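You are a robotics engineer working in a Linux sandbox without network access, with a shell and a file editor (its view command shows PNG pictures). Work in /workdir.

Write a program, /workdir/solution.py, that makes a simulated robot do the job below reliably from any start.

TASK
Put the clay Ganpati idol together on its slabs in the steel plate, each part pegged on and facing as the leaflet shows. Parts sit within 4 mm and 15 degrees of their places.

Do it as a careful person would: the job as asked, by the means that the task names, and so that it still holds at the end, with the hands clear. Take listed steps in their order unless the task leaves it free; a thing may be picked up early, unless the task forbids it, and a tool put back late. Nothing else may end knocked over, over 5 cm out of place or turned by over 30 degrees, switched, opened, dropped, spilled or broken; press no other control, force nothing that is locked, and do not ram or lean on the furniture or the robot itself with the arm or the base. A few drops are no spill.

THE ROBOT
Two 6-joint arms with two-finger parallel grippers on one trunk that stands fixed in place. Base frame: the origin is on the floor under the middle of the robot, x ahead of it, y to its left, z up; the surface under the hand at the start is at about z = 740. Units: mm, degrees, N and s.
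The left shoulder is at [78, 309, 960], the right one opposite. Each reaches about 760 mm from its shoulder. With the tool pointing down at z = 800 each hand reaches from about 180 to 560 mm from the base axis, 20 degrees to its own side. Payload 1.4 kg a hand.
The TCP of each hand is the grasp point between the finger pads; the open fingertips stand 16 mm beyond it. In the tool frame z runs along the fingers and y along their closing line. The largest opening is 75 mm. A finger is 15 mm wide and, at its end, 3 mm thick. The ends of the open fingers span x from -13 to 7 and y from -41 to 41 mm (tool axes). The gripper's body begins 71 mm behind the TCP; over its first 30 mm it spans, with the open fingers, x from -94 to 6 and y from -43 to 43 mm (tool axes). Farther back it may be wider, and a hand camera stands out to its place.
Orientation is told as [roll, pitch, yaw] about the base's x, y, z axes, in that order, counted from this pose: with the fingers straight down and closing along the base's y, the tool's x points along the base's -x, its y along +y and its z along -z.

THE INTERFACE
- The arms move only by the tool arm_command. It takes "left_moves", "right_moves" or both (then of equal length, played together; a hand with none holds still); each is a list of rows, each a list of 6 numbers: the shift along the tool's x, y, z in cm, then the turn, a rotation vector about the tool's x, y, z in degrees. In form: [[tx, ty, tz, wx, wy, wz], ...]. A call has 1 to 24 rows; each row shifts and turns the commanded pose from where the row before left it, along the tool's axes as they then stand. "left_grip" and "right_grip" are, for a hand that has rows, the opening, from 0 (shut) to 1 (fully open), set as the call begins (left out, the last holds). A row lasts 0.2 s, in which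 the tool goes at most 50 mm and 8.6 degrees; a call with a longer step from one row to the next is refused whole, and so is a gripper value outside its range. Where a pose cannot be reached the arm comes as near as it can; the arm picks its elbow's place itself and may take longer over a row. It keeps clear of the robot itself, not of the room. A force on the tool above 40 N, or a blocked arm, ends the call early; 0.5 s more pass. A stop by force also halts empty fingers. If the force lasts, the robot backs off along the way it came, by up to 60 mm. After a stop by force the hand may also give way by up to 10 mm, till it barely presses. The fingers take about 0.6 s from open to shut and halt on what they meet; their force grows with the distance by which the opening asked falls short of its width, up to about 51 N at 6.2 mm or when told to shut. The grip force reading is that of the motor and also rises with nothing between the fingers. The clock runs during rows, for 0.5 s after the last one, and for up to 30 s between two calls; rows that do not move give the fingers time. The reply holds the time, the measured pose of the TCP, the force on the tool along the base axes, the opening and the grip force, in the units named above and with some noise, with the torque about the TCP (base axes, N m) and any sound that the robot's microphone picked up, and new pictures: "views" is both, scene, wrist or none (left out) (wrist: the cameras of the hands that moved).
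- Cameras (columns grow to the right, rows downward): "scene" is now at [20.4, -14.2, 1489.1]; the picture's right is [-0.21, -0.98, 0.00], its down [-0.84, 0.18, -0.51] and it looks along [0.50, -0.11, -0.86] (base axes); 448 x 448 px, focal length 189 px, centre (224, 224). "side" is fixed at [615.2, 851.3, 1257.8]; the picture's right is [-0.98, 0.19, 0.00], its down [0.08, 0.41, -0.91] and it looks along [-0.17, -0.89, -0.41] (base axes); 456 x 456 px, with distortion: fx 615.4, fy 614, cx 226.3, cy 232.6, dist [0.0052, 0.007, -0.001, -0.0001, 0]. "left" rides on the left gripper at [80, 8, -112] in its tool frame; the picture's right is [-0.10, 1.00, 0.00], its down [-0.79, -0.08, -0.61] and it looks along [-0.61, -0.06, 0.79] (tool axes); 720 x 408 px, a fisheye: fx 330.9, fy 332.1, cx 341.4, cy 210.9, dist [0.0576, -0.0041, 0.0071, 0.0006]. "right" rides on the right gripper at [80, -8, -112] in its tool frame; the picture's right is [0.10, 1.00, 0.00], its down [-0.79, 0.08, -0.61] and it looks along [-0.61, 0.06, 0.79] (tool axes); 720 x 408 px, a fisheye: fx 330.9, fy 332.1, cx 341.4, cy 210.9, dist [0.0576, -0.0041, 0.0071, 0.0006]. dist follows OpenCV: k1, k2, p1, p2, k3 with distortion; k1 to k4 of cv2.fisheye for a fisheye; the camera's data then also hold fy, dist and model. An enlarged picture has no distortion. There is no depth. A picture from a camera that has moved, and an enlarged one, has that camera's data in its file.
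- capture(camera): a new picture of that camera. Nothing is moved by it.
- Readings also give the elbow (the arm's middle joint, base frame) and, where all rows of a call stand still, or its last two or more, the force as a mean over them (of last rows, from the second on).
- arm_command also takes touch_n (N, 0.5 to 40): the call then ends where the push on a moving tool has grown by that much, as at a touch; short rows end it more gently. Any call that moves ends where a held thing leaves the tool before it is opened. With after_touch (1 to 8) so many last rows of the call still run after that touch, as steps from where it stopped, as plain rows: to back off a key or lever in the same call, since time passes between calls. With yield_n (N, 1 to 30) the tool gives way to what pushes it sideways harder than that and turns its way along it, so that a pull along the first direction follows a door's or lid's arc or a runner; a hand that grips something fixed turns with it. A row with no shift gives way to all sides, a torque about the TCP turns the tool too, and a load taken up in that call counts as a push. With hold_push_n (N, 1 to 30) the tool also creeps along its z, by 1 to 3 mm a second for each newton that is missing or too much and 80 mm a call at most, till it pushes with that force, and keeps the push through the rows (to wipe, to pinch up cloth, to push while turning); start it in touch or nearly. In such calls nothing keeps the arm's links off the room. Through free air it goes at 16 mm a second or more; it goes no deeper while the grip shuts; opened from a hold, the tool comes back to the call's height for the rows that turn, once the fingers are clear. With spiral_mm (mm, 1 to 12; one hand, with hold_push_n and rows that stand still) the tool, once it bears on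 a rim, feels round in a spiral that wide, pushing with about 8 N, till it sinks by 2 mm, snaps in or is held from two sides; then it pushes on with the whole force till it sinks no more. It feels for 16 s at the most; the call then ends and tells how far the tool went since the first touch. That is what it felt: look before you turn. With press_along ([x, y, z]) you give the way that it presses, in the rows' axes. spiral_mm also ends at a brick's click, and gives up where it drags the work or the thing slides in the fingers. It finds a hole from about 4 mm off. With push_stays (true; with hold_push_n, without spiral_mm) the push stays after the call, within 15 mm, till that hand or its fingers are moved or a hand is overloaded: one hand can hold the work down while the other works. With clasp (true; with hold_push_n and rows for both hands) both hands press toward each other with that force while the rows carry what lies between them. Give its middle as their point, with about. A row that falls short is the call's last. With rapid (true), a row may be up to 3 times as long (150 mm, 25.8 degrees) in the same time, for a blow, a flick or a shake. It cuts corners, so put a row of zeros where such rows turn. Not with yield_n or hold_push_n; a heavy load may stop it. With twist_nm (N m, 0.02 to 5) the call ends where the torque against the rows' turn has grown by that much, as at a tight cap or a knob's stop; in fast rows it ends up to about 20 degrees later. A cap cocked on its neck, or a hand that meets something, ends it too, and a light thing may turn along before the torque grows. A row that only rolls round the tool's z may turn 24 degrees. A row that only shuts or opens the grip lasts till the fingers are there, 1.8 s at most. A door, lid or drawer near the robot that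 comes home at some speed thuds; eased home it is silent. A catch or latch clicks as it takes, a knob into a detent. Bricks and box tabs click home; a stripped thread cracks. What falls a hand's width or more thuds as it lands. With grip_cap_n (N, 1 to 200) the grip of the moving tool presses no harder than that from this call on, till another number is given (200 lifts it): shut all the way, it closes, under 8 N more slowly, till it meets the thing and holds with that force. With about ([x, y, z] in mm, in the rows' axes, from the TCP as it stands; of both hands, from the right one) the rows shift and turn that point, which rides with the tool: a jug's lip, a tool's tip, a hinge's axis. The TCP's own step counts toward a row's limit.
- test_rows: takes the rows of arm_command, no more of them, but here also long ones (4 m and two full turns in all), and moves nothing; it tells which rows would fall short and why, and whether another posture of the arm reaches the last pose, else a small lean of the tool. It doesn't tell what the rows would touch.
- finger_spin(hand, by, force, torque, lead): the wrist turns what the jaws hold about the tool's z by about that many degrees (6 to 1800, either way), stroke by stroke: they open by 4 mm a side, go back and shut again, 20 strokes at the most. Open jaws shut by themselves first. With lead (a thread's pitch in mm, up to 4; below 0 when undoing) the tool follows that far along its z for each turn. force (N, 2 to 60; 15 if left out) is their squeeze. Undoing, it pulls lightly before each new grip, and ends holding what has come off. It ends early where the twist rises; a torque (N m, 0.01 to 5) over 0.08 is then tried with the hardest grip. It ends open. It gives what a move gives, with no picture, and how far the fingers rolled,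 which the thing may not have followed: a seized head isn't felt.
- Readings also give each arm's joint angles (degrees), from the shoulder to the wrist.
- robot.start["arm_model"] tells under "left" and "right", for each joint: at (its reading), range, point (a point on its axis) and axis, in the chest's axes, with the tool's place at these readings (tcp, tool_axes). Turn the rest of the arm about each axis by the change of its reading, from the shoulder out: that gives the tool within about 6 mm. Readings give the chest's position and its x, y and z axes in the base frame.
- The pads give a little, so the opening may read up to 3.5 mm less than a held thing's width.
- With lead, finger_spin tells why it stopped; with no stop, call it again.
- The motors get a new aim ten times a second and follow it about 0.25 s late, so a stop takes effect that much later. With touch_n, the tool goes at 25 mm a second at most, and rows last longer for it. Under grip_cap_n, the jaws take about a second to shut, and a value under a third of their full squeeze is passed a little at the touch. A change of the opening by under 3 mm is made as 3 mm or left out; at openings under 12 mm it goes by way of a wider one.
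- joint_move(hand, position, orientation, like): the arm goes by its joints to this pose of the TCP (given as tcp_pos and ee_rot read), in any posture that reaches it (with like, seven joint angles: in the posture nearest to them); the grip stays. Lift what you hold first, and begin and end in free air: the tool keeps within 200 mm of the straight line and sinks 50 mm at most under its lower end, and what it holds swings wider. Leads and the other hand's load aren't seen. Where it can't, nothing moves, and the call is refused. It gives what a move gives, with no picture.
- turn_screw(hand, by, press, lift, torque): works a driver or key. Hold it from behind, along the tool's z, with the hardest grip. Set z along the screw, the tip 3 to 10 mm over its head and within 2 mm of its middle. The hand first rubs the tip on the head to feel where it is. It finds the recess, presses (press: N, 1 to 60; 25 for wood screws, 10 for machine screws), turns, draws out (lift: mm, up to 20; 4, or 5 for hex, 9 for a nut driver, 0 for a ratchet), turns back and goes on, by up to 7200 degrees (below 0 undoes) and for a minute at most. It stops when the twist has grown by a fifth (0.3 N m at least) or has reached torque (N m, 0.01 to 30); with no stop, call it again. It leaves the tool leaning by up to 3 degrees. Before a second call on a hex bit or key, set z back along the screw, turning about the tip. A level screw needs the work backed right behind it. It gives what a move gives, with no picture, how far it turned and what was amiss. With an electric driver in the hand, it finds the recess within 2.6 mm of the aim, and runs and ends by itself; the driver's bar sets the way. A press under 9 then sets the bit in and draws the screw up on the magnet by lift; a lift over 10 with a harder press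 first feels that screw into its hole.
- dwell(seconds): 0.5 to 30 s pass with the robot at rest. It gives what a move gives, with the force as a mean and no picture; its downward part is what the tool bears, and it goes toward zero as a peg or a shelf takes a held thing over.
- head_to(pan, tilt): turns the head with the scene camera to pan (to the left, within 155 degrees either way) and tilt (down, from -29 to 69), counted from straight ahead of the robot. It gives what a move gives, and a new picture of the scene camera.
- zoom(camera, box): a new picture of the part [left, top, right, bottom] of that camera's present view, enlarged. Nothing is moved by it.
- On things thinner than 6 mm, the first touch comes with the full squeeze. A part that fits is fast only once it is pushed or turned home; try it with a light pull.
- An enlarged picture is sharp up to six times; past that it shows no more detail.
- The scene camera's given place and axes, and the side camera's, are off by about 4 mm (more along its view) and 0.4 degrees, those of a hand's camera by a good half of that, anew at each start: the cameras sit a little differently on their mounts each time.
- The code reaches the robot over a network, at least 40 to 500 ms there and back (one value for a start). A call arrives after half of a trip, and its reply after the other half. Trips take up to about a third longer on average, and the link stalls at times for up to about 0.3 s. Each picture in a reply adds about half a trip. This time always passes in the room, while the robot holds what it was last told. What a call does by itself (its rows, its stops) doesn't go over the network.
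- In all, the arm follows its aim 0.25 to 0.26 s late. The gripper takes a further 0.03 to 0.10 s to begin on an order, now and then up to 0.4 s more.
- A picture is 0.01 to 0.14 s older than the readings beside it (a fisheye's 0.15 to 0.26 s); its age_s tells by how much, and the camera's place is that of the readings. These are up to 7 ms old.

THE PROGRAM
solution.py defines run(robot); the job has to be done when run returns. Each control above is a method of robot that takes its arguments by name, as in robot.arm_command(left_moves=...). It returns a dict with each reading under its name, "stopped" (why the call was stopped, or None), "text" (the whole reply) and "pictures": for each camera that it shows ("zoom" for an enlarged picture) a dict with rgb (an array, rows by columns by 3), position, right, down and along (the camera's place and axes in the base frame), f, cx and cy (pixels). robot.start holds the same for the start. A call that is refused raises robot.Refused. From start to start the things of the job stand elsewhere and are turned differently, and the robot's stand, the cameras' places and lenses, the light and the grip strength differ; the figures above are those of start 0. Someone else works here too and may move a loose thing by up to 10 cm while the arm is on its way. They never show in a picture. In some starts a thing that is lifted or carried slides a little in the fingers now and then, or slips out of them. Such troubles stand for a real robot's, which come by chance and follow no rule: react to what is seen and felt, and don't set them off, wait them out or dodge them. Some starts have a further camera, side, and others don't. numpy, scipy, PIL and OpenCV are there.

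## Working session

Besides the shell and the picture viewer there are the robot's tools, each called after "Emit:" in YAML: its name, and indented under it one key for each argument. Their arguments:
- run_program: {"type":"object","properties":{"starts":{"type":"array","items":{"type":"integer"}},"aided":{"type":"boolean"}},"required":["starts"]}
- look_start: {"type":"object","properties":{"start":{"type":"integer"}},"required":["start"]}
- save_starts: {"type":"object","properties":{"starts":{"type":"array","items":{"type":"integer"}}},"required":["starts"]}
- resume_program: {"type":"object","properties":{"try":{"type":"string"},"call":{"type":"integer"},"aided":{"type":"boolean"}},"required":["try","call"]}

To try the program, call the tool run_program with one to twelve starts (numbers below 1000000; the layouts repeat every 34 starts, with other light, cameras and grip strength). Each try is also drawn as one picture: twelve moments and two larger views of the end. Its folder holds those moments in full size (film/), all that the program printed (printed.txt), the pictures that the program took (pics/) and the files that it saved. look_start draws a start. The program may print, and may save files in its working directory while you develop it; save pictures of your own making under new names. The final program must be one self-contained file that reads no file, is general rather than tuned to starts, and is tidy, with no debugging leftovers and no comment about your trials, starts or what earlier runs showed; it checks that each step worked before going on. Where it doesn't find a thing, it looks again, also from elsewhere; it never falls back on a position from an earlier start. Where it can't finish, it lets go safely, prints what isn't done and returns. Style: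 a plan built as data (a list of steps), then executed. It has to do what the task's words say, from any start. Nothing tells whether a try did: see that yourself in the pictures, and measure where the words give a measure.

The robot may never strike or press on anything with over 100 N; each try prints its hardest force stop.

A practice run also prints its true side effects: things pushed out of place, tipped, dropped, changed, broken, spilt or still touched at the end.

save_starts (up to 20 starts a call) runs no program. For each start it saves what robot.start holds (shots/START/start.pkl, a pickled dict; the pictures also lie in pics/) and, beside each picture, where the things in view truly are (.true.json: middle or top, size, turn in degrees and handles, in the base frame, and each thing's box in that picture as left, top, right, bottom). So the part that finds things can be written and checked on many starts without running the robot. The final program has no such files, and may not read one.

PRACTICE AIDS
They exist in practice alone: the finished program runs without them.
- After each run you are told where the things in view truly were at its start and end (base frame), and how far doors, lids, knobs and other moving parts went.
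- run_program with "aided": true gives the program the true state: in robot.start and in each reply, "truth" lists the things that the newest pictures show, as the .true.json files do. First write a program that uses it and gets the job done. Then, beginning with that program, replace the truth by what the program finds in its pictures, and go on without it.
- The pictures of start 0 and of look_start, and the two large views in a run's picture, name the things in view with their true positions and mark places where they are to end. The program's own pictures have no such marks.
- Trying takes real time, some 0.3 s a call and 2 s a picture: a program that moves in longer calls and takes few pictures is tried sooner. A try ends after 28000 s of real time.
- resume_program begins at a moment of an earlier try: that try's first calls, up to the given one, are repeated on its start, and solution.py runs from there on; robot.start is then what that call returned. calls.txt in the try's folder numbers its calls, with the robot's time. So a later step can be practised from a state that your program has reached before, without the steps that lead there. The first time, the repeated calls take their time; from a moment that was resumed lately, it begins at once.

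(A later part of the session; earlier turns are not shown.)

View /workdir/tmp/a.png

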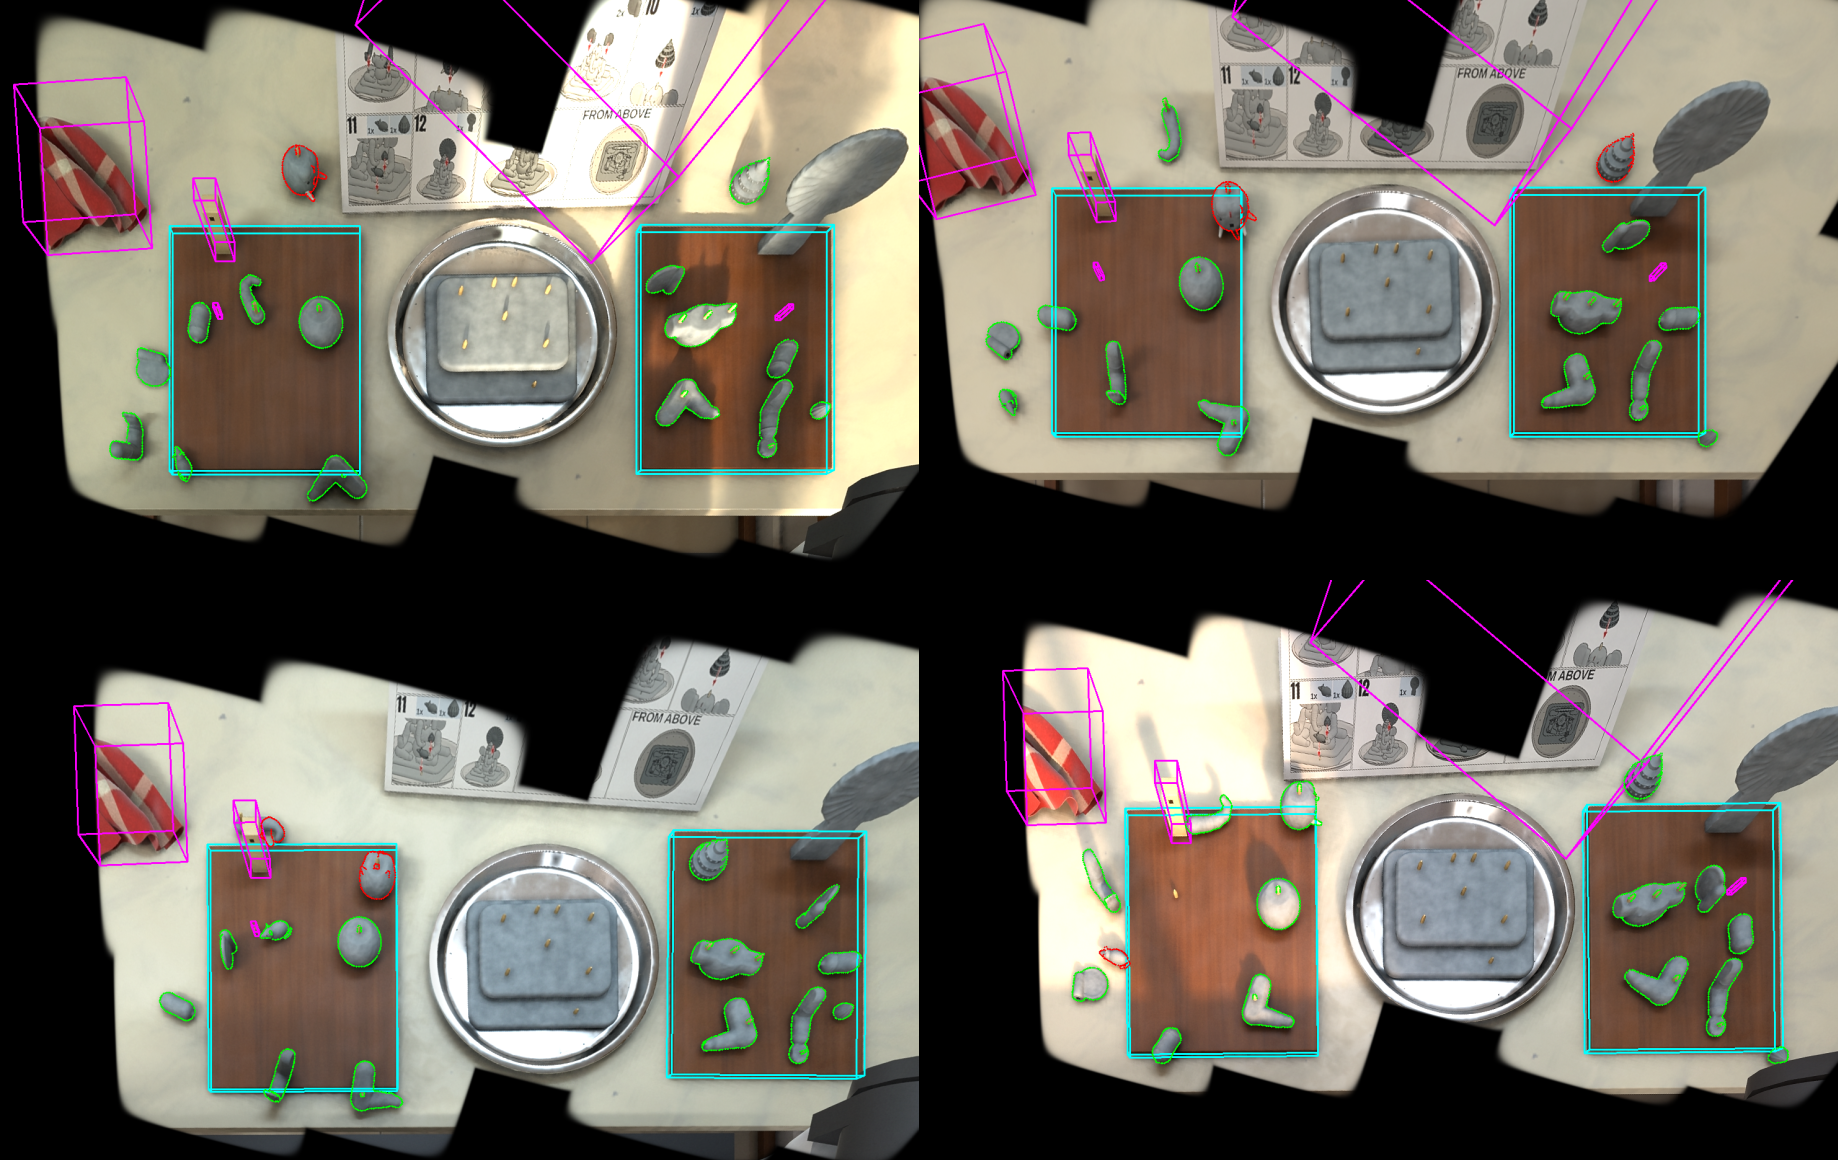

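```bash
cd /workdir; tail -3 tmp/tr.txt; ps aux | grep train | head -3; wc -l src/*
```

```text
4050 440s [0.0839 0.4404]
4500 486s [0.0953 0.452 ]
4950 532s [0.091  0.4373]
agent     5186  0.0  0.0   3480  1704 ?        D    20:18   0:00 grep train
  102 src/10_geometry.py
  111 src/20_kinematics.py
   80 src/30_camera.py
  155 src/40_solids.py
  127 src/42_shapes.py
   35 src/43_parts.py
   69 src/44_outlines.py
  174 src/46_fit.py
  204 src/48_survey.py
   89 src/50_pegs.py
   98 src/60_arm.py
  254 src/99_weights.py
 1498 total
```

```bash
cd /workdir; cat src/10_geometry.py src/20_kinematics.py src/30_camera.py src/40_solids.py
```

```text
import base64
import copy
import functools
import itertools
import lzma
from dataclasses import dataclass, field

import cv2
import numpy as np
from scipy import ndimage, sparse
from scipy.optimize import least_squares, linear_sum_assignment
from scipy.spatial import cKDTree
from scipy.spatial.transform import Rotation
from scipy.special import expit

HANDS = ('left', 'right')
OTHER = {'left': 'right', 'right': 'left'}
SIDE = {'left': 1, 'right': -1}
X, Y, Z = np.eye(3)
TABLE = 740.0
RANDOM = np.random.default_rng(0)


class Trouble(Exception):
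    """A step did not work out; the message tells what was seen or felt."""


# ======================================================================== geometry

def norm(v):
    return np.sqrt(np.einsum('...i,...i', v, v))


def unit(v):
    v = np.asarray(v, float)
    return v / (norm(v)[..., None] + 1e-12)


def turn(vector):
    """Rotation matrices from rotation vectors in degrees."""
    vector = np.radians(vector)
    return Rotation.from_rotvec(vector.reshape(-1, 3)).as_matrix().reshape(vector.shape + (3,))


def rot(axis, degrees):
    return turn(unit(axis) * np.asarray(degrees, float)[..., None])


def rotvec(R):
    return np.degrees(Rotation.from_matrix(R.reshape(-1, 3, 3)).as_rotvec()).reshape(R.shape[:-1])


def angle(a, b):
    return np.degrees(np.arccos(np.clip(np.einsum('...i,...i', unit(a), unit(b)), -1, 1)))


def pose(R=np.eye(3), p=(0, 0, 0)):
    R, p = np.asarray(R, float), np.asarray(p, float)
    T = np.zeros(np.broadcast_shapes(R.shape[:-2], p.shape[:-1]) + (4, 4))
    T[..., :3, :3], T[..., :3, 3], T[..., 3, 3] = R, p, 1
    return T


def inv(T):
    R = np.swapaxes(T[..., :3, :3], -1, -2)
    return pose(R, -(R @ T[..., :3, 3:])[..., 0])


def apply(T, points):
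    """Points (3,) or (n, 3) carried by one pose or by a stack of poses."""
    points = np.asarray(points, float)
    if points.ndim == 1:
        return T[..., :3, :3] @ points + T[..., :3, 3]
    return points @ np.swapaxes(T[..., :3, :3], -1, -2) + T[..., None, :3, 3]


def shifted(T, by):
    return pose(T[..., :3, :3], T[..., :3, 3] + np.asarray(by, float))


def nudge(x):
    """The pose of a small turn x[:3] (degrees) and a shift x[3:]."""
    return pose(turn(x[..., :3]), x[..., 3:6])


def frame(z, x):
    """Axes with the given z, and with x as near to the given one as that allows."""
    z = unit(z)
    y = unit(np.cross(z, x))
    return np.stack([np.cross(y, z), y, np.broadcast_to(z, y.shape)], -1)


def bearing(azimuth, elevation):
    a, e = np.broadcast_arrays(np.radians(azimuth), np.radians(elevation))
    return np.stack([np.cos(e) * np.cos(a), np.cos(e) * np.sin(a), np.sin(e)], -1)


def between(A, B, share):
    """Poses on the straight way from A to B."""
    share = np.asarray(share, float)[..., None]
    return pose(A[:3, :3] @ turn(rotvec(A[:3, :3].T @ B[:3, :3]) * share), A[:3, 3] + (B[:3, 3] - A[:3, 3]) * share)

# ======================================================================== kinematics

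SHOULDER = {'left': np.array([60.0, 300.0, 960.0]), 'right': np.array([60.0, -300.0, 960.0])}
JOINTS = ((2, (0, 0, 0)), (1, (20, 0, 0)), (1, (0, 0, 264)), (1, (245, 0, 60)), (2, (74, 0, 0)), (0, (0, 0, 0)))
LIMITS = np.array([[-148, 148], [-88, 118], [2, 175], [-88, 88], [-88, 88], [-118, 118.0]])
FLANGE = pose([[0, 0, 1], [0, 1, 0], [-1, 0, 0]], (166.3, 0, -44))
DOWN = np.diag([-1.0, 1.0, -1.0])
LINK_MASSES = ((1, (0, 0, 132), 1.5), (2, (130, 0, 50), 1.0), (3, (50, 0, 20), 0.45), (4, (10, 0, 0), 0.4),
               (5, (70, 0, 0), 0.7))
HOME_JOINTS = np.array([0, 11, 109, 60, 0, 0.0])


def link_frames(hand, q):
    """Frames of the six links and of the tool for joint angles (..., 6)."""
    q = np.radians(np.asarray(q, float) - [0, 0, 90, 0, 0, 0])
    T, frames = pose(p=SHOULDER[hand]), []
    for k, (axis, offset) in enumerate(JOINTS):
        J = pose(p=np.broadcast_to(offset, q.shape[:-1] + (3,)))
        i, j = (axis + 1) % 3, (axis + 2) % 3
        J[..., i, i] = J[..., j, j] = np.cos(q[..., k])
        J[..., j, i] = np.sin(q[..., k])
        J[..., i, j] = -J[..., j, i]
        T = T @ J
        frames.append(T)
    return frames + [T @ FLANGE]


def fk(hand, q):
    return link_frames(hand, q)[-1]


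def ik(hand, T):
    """Joint angles for tool poses (..., 4, 4), and how many degrees they keep from the nearest limit."""
    R, p = T[..., :3, :3], T[..., :3, 3]
    w = p - 166.3 * R[..., 2] - 44 * R[..., 0] - SHOULDER[hand]
    q1 = np.arctan2(w[..., 1], w[..., 0])
    M = R @ FLANGE[:3, :3].T
    c, s = np.cos(q1)[..., None], np.sin(q1)[..., None]
    n0, n1, n2 = c * M[..., 0, :] + s * M[..., 1, :], c * M[..., 1, :] - s * M[..., 0, :], M[..., 2, :]
    q5 = np.arcsin(np.clip(n1[..., 0], -1, 1))
    q6 = np.arctan2(-n1[..., 2], n1[..., 1])
    pitch = np.arctan2(-n2[..., 0], n0[..., 0])
    r = np.hypot(w[..., 0], w[..., 1]) - 20 - 74 * np.cos(pitch)
    h = w[..., 2] + 74 * np.sin(pitch)
    upper, fore = 264.0, np.hypot(245, 60)
    cos_bend = (r * r + h * h - upper ** 2 - fore ** 2) / (2 * upper * fore)
    bend = np.arccos(np.clip(cos_bend, -1, 1))
    q2 = np.arctan2(r, h) - np.arctan2(fore * np.sin(bend), upper + fore * np.cos(bend))
    q3 = bend + np.arctan2(60, 245)
    q4 = (pitch - q2 - q3 + 1.5 * np.pi) % (2 * np.pi) - np.pi
    q = np.degrees(np.stack([q1, q2, q3, q4, q5, q6], -1))
    margin = np.minimum(q - LIMITS[:, 0], LIMITS[:, 1] - q).min(-1)
    stretch = np.where(cos_bend < 1, np.degrees(bend) - 12, -12 - 100 * (cos_bend - 1))
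    return q, np.minimum(margin, stretch)


def sag(hand, q):
    """How far the links hang off their motors' angles under their own weight, in degrees."""
    frames = link_frames(hand, q)
    torque = np.zeros(np.shape(q))
    for link, centre, mass in LINK_MASSES:
        for j in range(link + 1):
            lever = apply(frames[link], centre) - frames[j][..., :3, 3]
            axis = frames[j][..., :3, JOINTS[j][0]]
            torque[..., j] += 0.00981 * mass * (lever[..., 0] * axis[..., 1] - lever[..., 1] * axis[..., 0])
    return (torque * [0, 0.059, 0.025, 0.40, 0.50, 0] + np.tanh(torque / 0.05) * [0, 0, 0, 0.10, 0.11, 0]
            + (q - HOME_JOINTS) * [0, 0.0037, 0.0052, 0.0039, 0.0022, 0] + [0, -0.56, 0.08, 0.23, 0, 0])


def backlash(lag):
    """How far the links trail their motors, from how far the motors trail their command."""
    return np.clip(lag, -0.4, 0.4) * [-0.38, -0.07, 0, 0, 0, 0] + np.tanh(lag / 0.05) * [0, 0, 0, 0, 0.03, -0.07]


def read_pose(reply, hand):
    R = Rotation.from_euler('xyz', reply[hand + '_ee_rot'], degrees=True).as_matrix() @ DOWN
    return pose(R, reply[hand + '_tcp_pos'])


class ArmModel:
    """Where an arm truly is. Its errors: six joint zeros, a shift of the shoulder, the seat of the camera."""
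    SPREAD = np.array([0.5, 0.35, 0.4, 2.4, 2.0, 2.5, 1.3, 1.3, 1.3, 0.12, 0.12, 0.12, 1.3, 1.3, 3.4])

    def __init__(self, hand, nominal_mount):
        self.hand, self.nominal_mount = hand, nominal_mount
        self.set(np.zeros(15))

    def set(self, errors):
        self.errors, self.zeros = errors, errors[:6]
        home = fk(self.hand, [HOME_JOINTS, HOME_JOINTS + self.zeros])[:, :3, 3]
        self.shift = errors[6:9] + home[0] - home[1] + [0, 1.1 * SIDE[self.hand], 1.5]
        self.mount = self.nominal_mount @ nudge(errors[9:])

    def links(self, q):
        return [shifted(T, self.shift) for T in link_frames(self.hand, q)]

    def tool(self, q):
        """The tool's pose at true joint angles."""
        return shifted(fk(self.hand, q), self.shift)

    def motors(self, q):
        """What the motors read at true joint angles."""
        return q - self.zeros - sag(self.hand, q - self.zeros)

    def solve(self, T):
        """True joint angles for true tool poses, and the margin that the motors then keep from their limits."""
        q, margin = ik(self.hand, shifted(T, -self.shift))
        motors = q - self.zeros
        limit = np.minimum(motors - LIMITS[:, 0], LIMITS[:, 1] - motors).min(-1)
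        return q, np.minimum(np.minimum(limit, motors[..., 2] - 26), margin + 2)

# ======================================================================== cameras

class View:
    """One picture with its camera. T takes the camera's axes (right, down, along) to the base frame."""

    def __init__(self, rgb, T, f, c, fisheye=None):
        self.rgb, self.T, self.f, self.c, self.fisheye = rgb, T, np.broadcast_to(f, 2), np.asarray(c), fisheye

    @classmethod
    def of(cls, picture):
        U, _, Vt = np.linalg.svd(np.stack([picture['right'], picture['down'], picture['along']], 1))
        return cls(picture['rgb'], pose(U @ Vt, picture['position']), [picture['f'], picture.get('fy', picture['f'])],
                   [picture['cx'], picture['cy']], picture['dist'] if picture.get('model') == 'fisheye' else None)

    @property
    def eye(self):
        return self.T[:3, 3]

    def maps(self):
        band = 16 * max(10, 16000 // self.rgb.shape[1])
        tops = range(0, len(self.rgb), band)
        maps = np.concatenate([clay_maps(self.rgb[max(top - 48, 0):top + band + 48])[min(top, 48):][:band] for top in tops])
        maps *= self.rgb.any(2, keepdims=True)
        return np.ascontiguousarray(maps[..., 0]), np.ascontiguousarray(maps[..., 1:])

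    @property
    def clay(self):
        return self.maps[0]

    @property
    def edges(self):
        return self.maps[1]

    def at(self, T):
        """The same picture with its camera's pose told in another frame."""
        view = copy.copy(self)
        view.T = T
        return view

    def pixels(self, P):
        """Pixels of points given in the camera's axes."""
        if self.fisheye is None:
            return P[..., :2] / np.maximum(P[..., 2:], 1.0) * self.f + self.c
        r = np.hypot(P[..., 0], P[..., 1]) + 1e-9
        a = np.arctan2(r, P[..., 2])
        bent = a * np.polyval([*self.fisheye[::-1], 1], a * a)
        return P[..., :2] * (bent / r)[..., None] * self.f + self.c

    def project(self, points):
        return self.pixels((np.asarray(points, float) - self.eye) @ self.T[:3, :3])

    def rays(self, uv):
        m = (np.asarray(uv, float) - self.c) / self.f
        return unit(np.concatenate([m, np.ones_like(m[..., :1])], -1)) @ self.T[:3, :3].T

    def on_level(self, uv, z):
        d = self.rays(uv)
        return self.eye + d * ((z - self.eye[2]) / d[..., 2:])

    def scale(self, point):
        """Pixels to the millimetre at a point."""
        return self.f[0] / norm(np.asarray(point, float) - self.eye)

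    def shows(self, uv, border=2):
        return ((uv > border) & (uv < np.array(self.rgb.shape[1::-1]) - border)).all(-1)

    def repaint(self, other, image=None):
        """Another view's picture, or a map laid over that, as this camera sees it from the same place."""
        mine, its = (np.array([[v.f[0], 0, v.c[0] - 0.5], [0, v.f[1], v.c[1] - 0.5], [0, 0, 1]]) for v in (self, other))
        return cv2.warpPerspective(other.rgb if image is None else image,
                                   mine @ self.T[:3, :3].T @ other.T[:3, :3] @ np.linalg.inv(its), self.rgb.shape[1::-1])

    def facing(self, centre, radius, scale):
        """The picture as a camera at the same place would take it that looks straight at a point."""
        half = int(radius * scale)
        view = View(np.zeros((2 * half, 2 * half, 3), np.uint8), pose(frame(centre - self.eye, self.T[:3, 0]), self.eye),
                    scale * norm(centre - self.eye), (half, half))
        view.rgb = view.repaint(self, cv2.GaussianBlur(self.rgb, (0, 0), max(0.3, 0.35 * self.f[0] / view.f[0])))
        return view
# ======================================================================== solids, told by their distance from points p

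def egg(p, centre, radii):
    q = (p - centre) / radii + 1e-6
    return norm(q) * (norm(q) - 1) / norm(q / radii)


def limb(p, *joints):
    """A chain of rounded cones through joints (x, y, z, radius)."""
    gaps = []
    for a, b in zip(np.array(joints, float), np.array(joints[1:], float)):
        along = b - a
        share = np.clip((p - a[:3]) @ along[:3] / (along[:3] @ along[:3]), 0, 1)
        gaps.append(norm(p - a[:3] - share[..., None] * along[:3]) - a[3] - share * along[3])
    return np.min(gaps, 0)


def rounded(edge, *gaps):
    """What lies within all of the given faces, which stand square to each other, with rounded edges."""
    q = np.stack(np.broadcast_arrays(*gaps), -1) + edge
    return norm(np.maximum(q, 0)) + np.minimum(q.max(-1), 0) - edge


def block(p, centre, half, edge=0.0):
    return rounded(edge, *np.moveaxis(abs(p - centre) - half, -1, 0))


def outline(u, v, corners):
    """Distance in a plane from a polygon."""
    q, gaps, inside = np.stack([u, v], -1), [], False
    for a, b in zip(np.array(corners, float), np.roll(corners, -1, 0).astype(float)):
        along = b - a
        share = np.clip((q - a) @ along / (along @ along), 0, 1)
        gaps.append(norm(q - a - share[..., None] * along))
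        inside = inside ^ (((a[1] > v) != (b[1] > v)) & (u < a[0] + along[0] * (v - a[1]) / (along[1] + 1e-9)))
    return np.where(inside, -1, 1) * np.min(gaps, 0)


def lathe(p, *profile):
    """A solid turned about z, from its (radius, z) profile."""
    return outline(np.hypot(p[..., 0], p[..., 1]), p[..., 2], [*profile, (-50, profile[-1][1]), (-50, profile[0][1])])


def blend(width, first, *others):
    for other in others:
        first = np.minimum(first, other) - np.maximum(width - abs(first - other), 0) ** 2 / (4 * width)
    return first


def trim(width, *gaps):
    return -blend(width, *(-gap for gap in gaps))


def union(*gaps):
    return np.min(np.broadcast_arrays(*gaps), 0)


def mirror(p, axis):
    return np.where(axis > 0, abs(p), p)


class Solid:
    """A shape sampled on a grid between two corners, with points and normals on its skin."""

    def __init__(self, shape, low, high, step=1.0, margin=8):
        self.shape, self.step, self.low = shape, step, np.array(low, float) - margin
        grid = np.stack(np.meshgrid(*map(np.arange, self.low, np.add(high, margin + step), [step] * 3),
                                    indexing='ij'), -1)
        self.grid = np.array([shape(layer) for layer in grid], np.float32)
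        self.last = np.array(self.grid.shape) - 1
        points = grid[abs(self.grid) < 0.52 * step]
        for _ in range(2):
            points = points - self.slope(points) * shape(points)[:, None]
        self.points, self.normals = points, self.slope(points)
        self.pairs = cKDTree(points).query_pairs(1.55 * step, output_type='ndarray').T
        self.centre = (points.min(0) + points.max(0)) / 2
        self.radius = norm(points - self.centre).max()

    def slope(self, p):
        return unit(np.stack([self.shape(p + 0.2 * axis) - self.shape(p - 0.2 * axis) for axis in np.eye(3)], -1))

    def distance(self, p):
        cell = (p - self.low) / self.step
        within = np.clip(cell, 0, self.last)
        gap = ndimage.map_coordinates(self.grid, within.reshape(-1, 3).T, order=1).reshape(p.shape[:-1])
        return np.where(gap > 0, np.hypot(gap, norm(cell - within) * self.step), gap)

    def crossed(self, starts, ways, far, within):
        """Whether rays come nearer to the solid than within, from just past their starts up to a distance."""
        middle = np.einsum('ij,ij->i', self.centre - starts, ways)
        chord = (self.radius + within) ** 2 - norm(self.centre - starts) ** 2 + middle ** 2
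        half = np.sqrt(np.maximum(chord, 0))
        at, end = np.maximum(middle - half, 1), np.minimum(middle + half, far)
        hit, going = np.zeros(len(starts), bool), np.flatnonzero(at < end)
        while len(going):
            cell = (starts[going] + at[going, None] * ways[going] - self.low) / self.step
            inner = np.clip(np.rint(cell), 0, self.last)
            gap = self.grid[tuple(inner.astype(int).T)]
            hit[going] = gap < within
            at[going] += np.maximum(np.maximum(gap, norm(cell - inner) * self.step) - within, 2 * self.step)
            going = going[~hit[going] & (at[going] < end[going])]
        return hit

    def rim(self, eye, spacing):
        """Points and normals, about spacing apart, where the skin turns away from an eye and is not hidden by itself."""
        facing = np.einsum('ij,ij->i', self.normals, eye - self.points)
        a, b = self.pairs[:, (facing[self.pairs[0]] > 0) != (facing[self.pairs[1]] > 0)]
        share = (facing[a] / (facing[a] - facing[b]))[:, None]
        points = self.points[a] + share * (self.points[b] - self.points[a])
        normals = self.normals[a] + share * (self.normals[b] - self.normals[a])
        ways, ahead = unit(eye - points), unit(eye - self.centre)
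        cells = np.rint((points - np.outer(points @ ahead, ahead)) / spacing) @ [1, 1009, 1000003]
        bulges = np.einsum('ij,ij->i', self.points[b] - self.points[a], ways) * (facing[b] - facing[a]) > 0
        chosen = np.flatnonzero(bulges)[np.unique(cells[bulges], return_index=True)[1]]
        points, normals, ways = points[chosen], unit(normals[chosen]), ways[chosen]
        seen = ~self.crossed(points + 0.4 * normals, ways, np.inf, -0.3 - self.step / 2)
        return points[seen], normals[seen]


@dataclass(eq=False)
class Body:
    """A solid at a pose."""
    solid: Solid
    T: np.ndarray

    @property
    def centre(self):
        return apply(self.T, self.solid.centre)

    def distance(self, points):
        return self.solid.distance((points - self.T[:3, 3]) @ self.T[:3, :3])

    def looms(self, eye):
        """The angle from its middle within which it lies for an eye."""
        share = self.solid.radius / norm(self.centre - eye)
        return np.degrees(np.arcsin(share)) if share < 1 else 180

    def hides(self, points, eye, within=0.8):
        R, p = self.T[:3, :3], self.T[:3, 3]
        return self.solid.crossed((points - p) @ R, unit(eye - points) @ R, norm(eye - points) - 35, within)

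    def rim(self, eye, others=(), spacing=1.5, view=None):
        """Its outline from an eye as far as the others leave it in view: points, and normals square to the sight."""
        points, normals = self.solid.rim(apply(inv(self.T), eye), spacing)
        points, normals = apply(self.T, points), normals @ self.T[:3, :3].T
        if view:
            seen = view.shows(view.project(points), 4)
            points, normals = points[seen], normals[seen]
        for other in others:
            apart = angle(other.centre - eye, self.centre - eye)
            if other is not self and apart < self.looms(eye) + other.looms(eye):
                seen = ~other.hides(points, eye)
                points, normals = points[seen], normals[seen]
        ways = unit(eye - points)
        return points, unit(normals - ways * np.einsum('ij,ij->i', normals, ways)[:, None])
```

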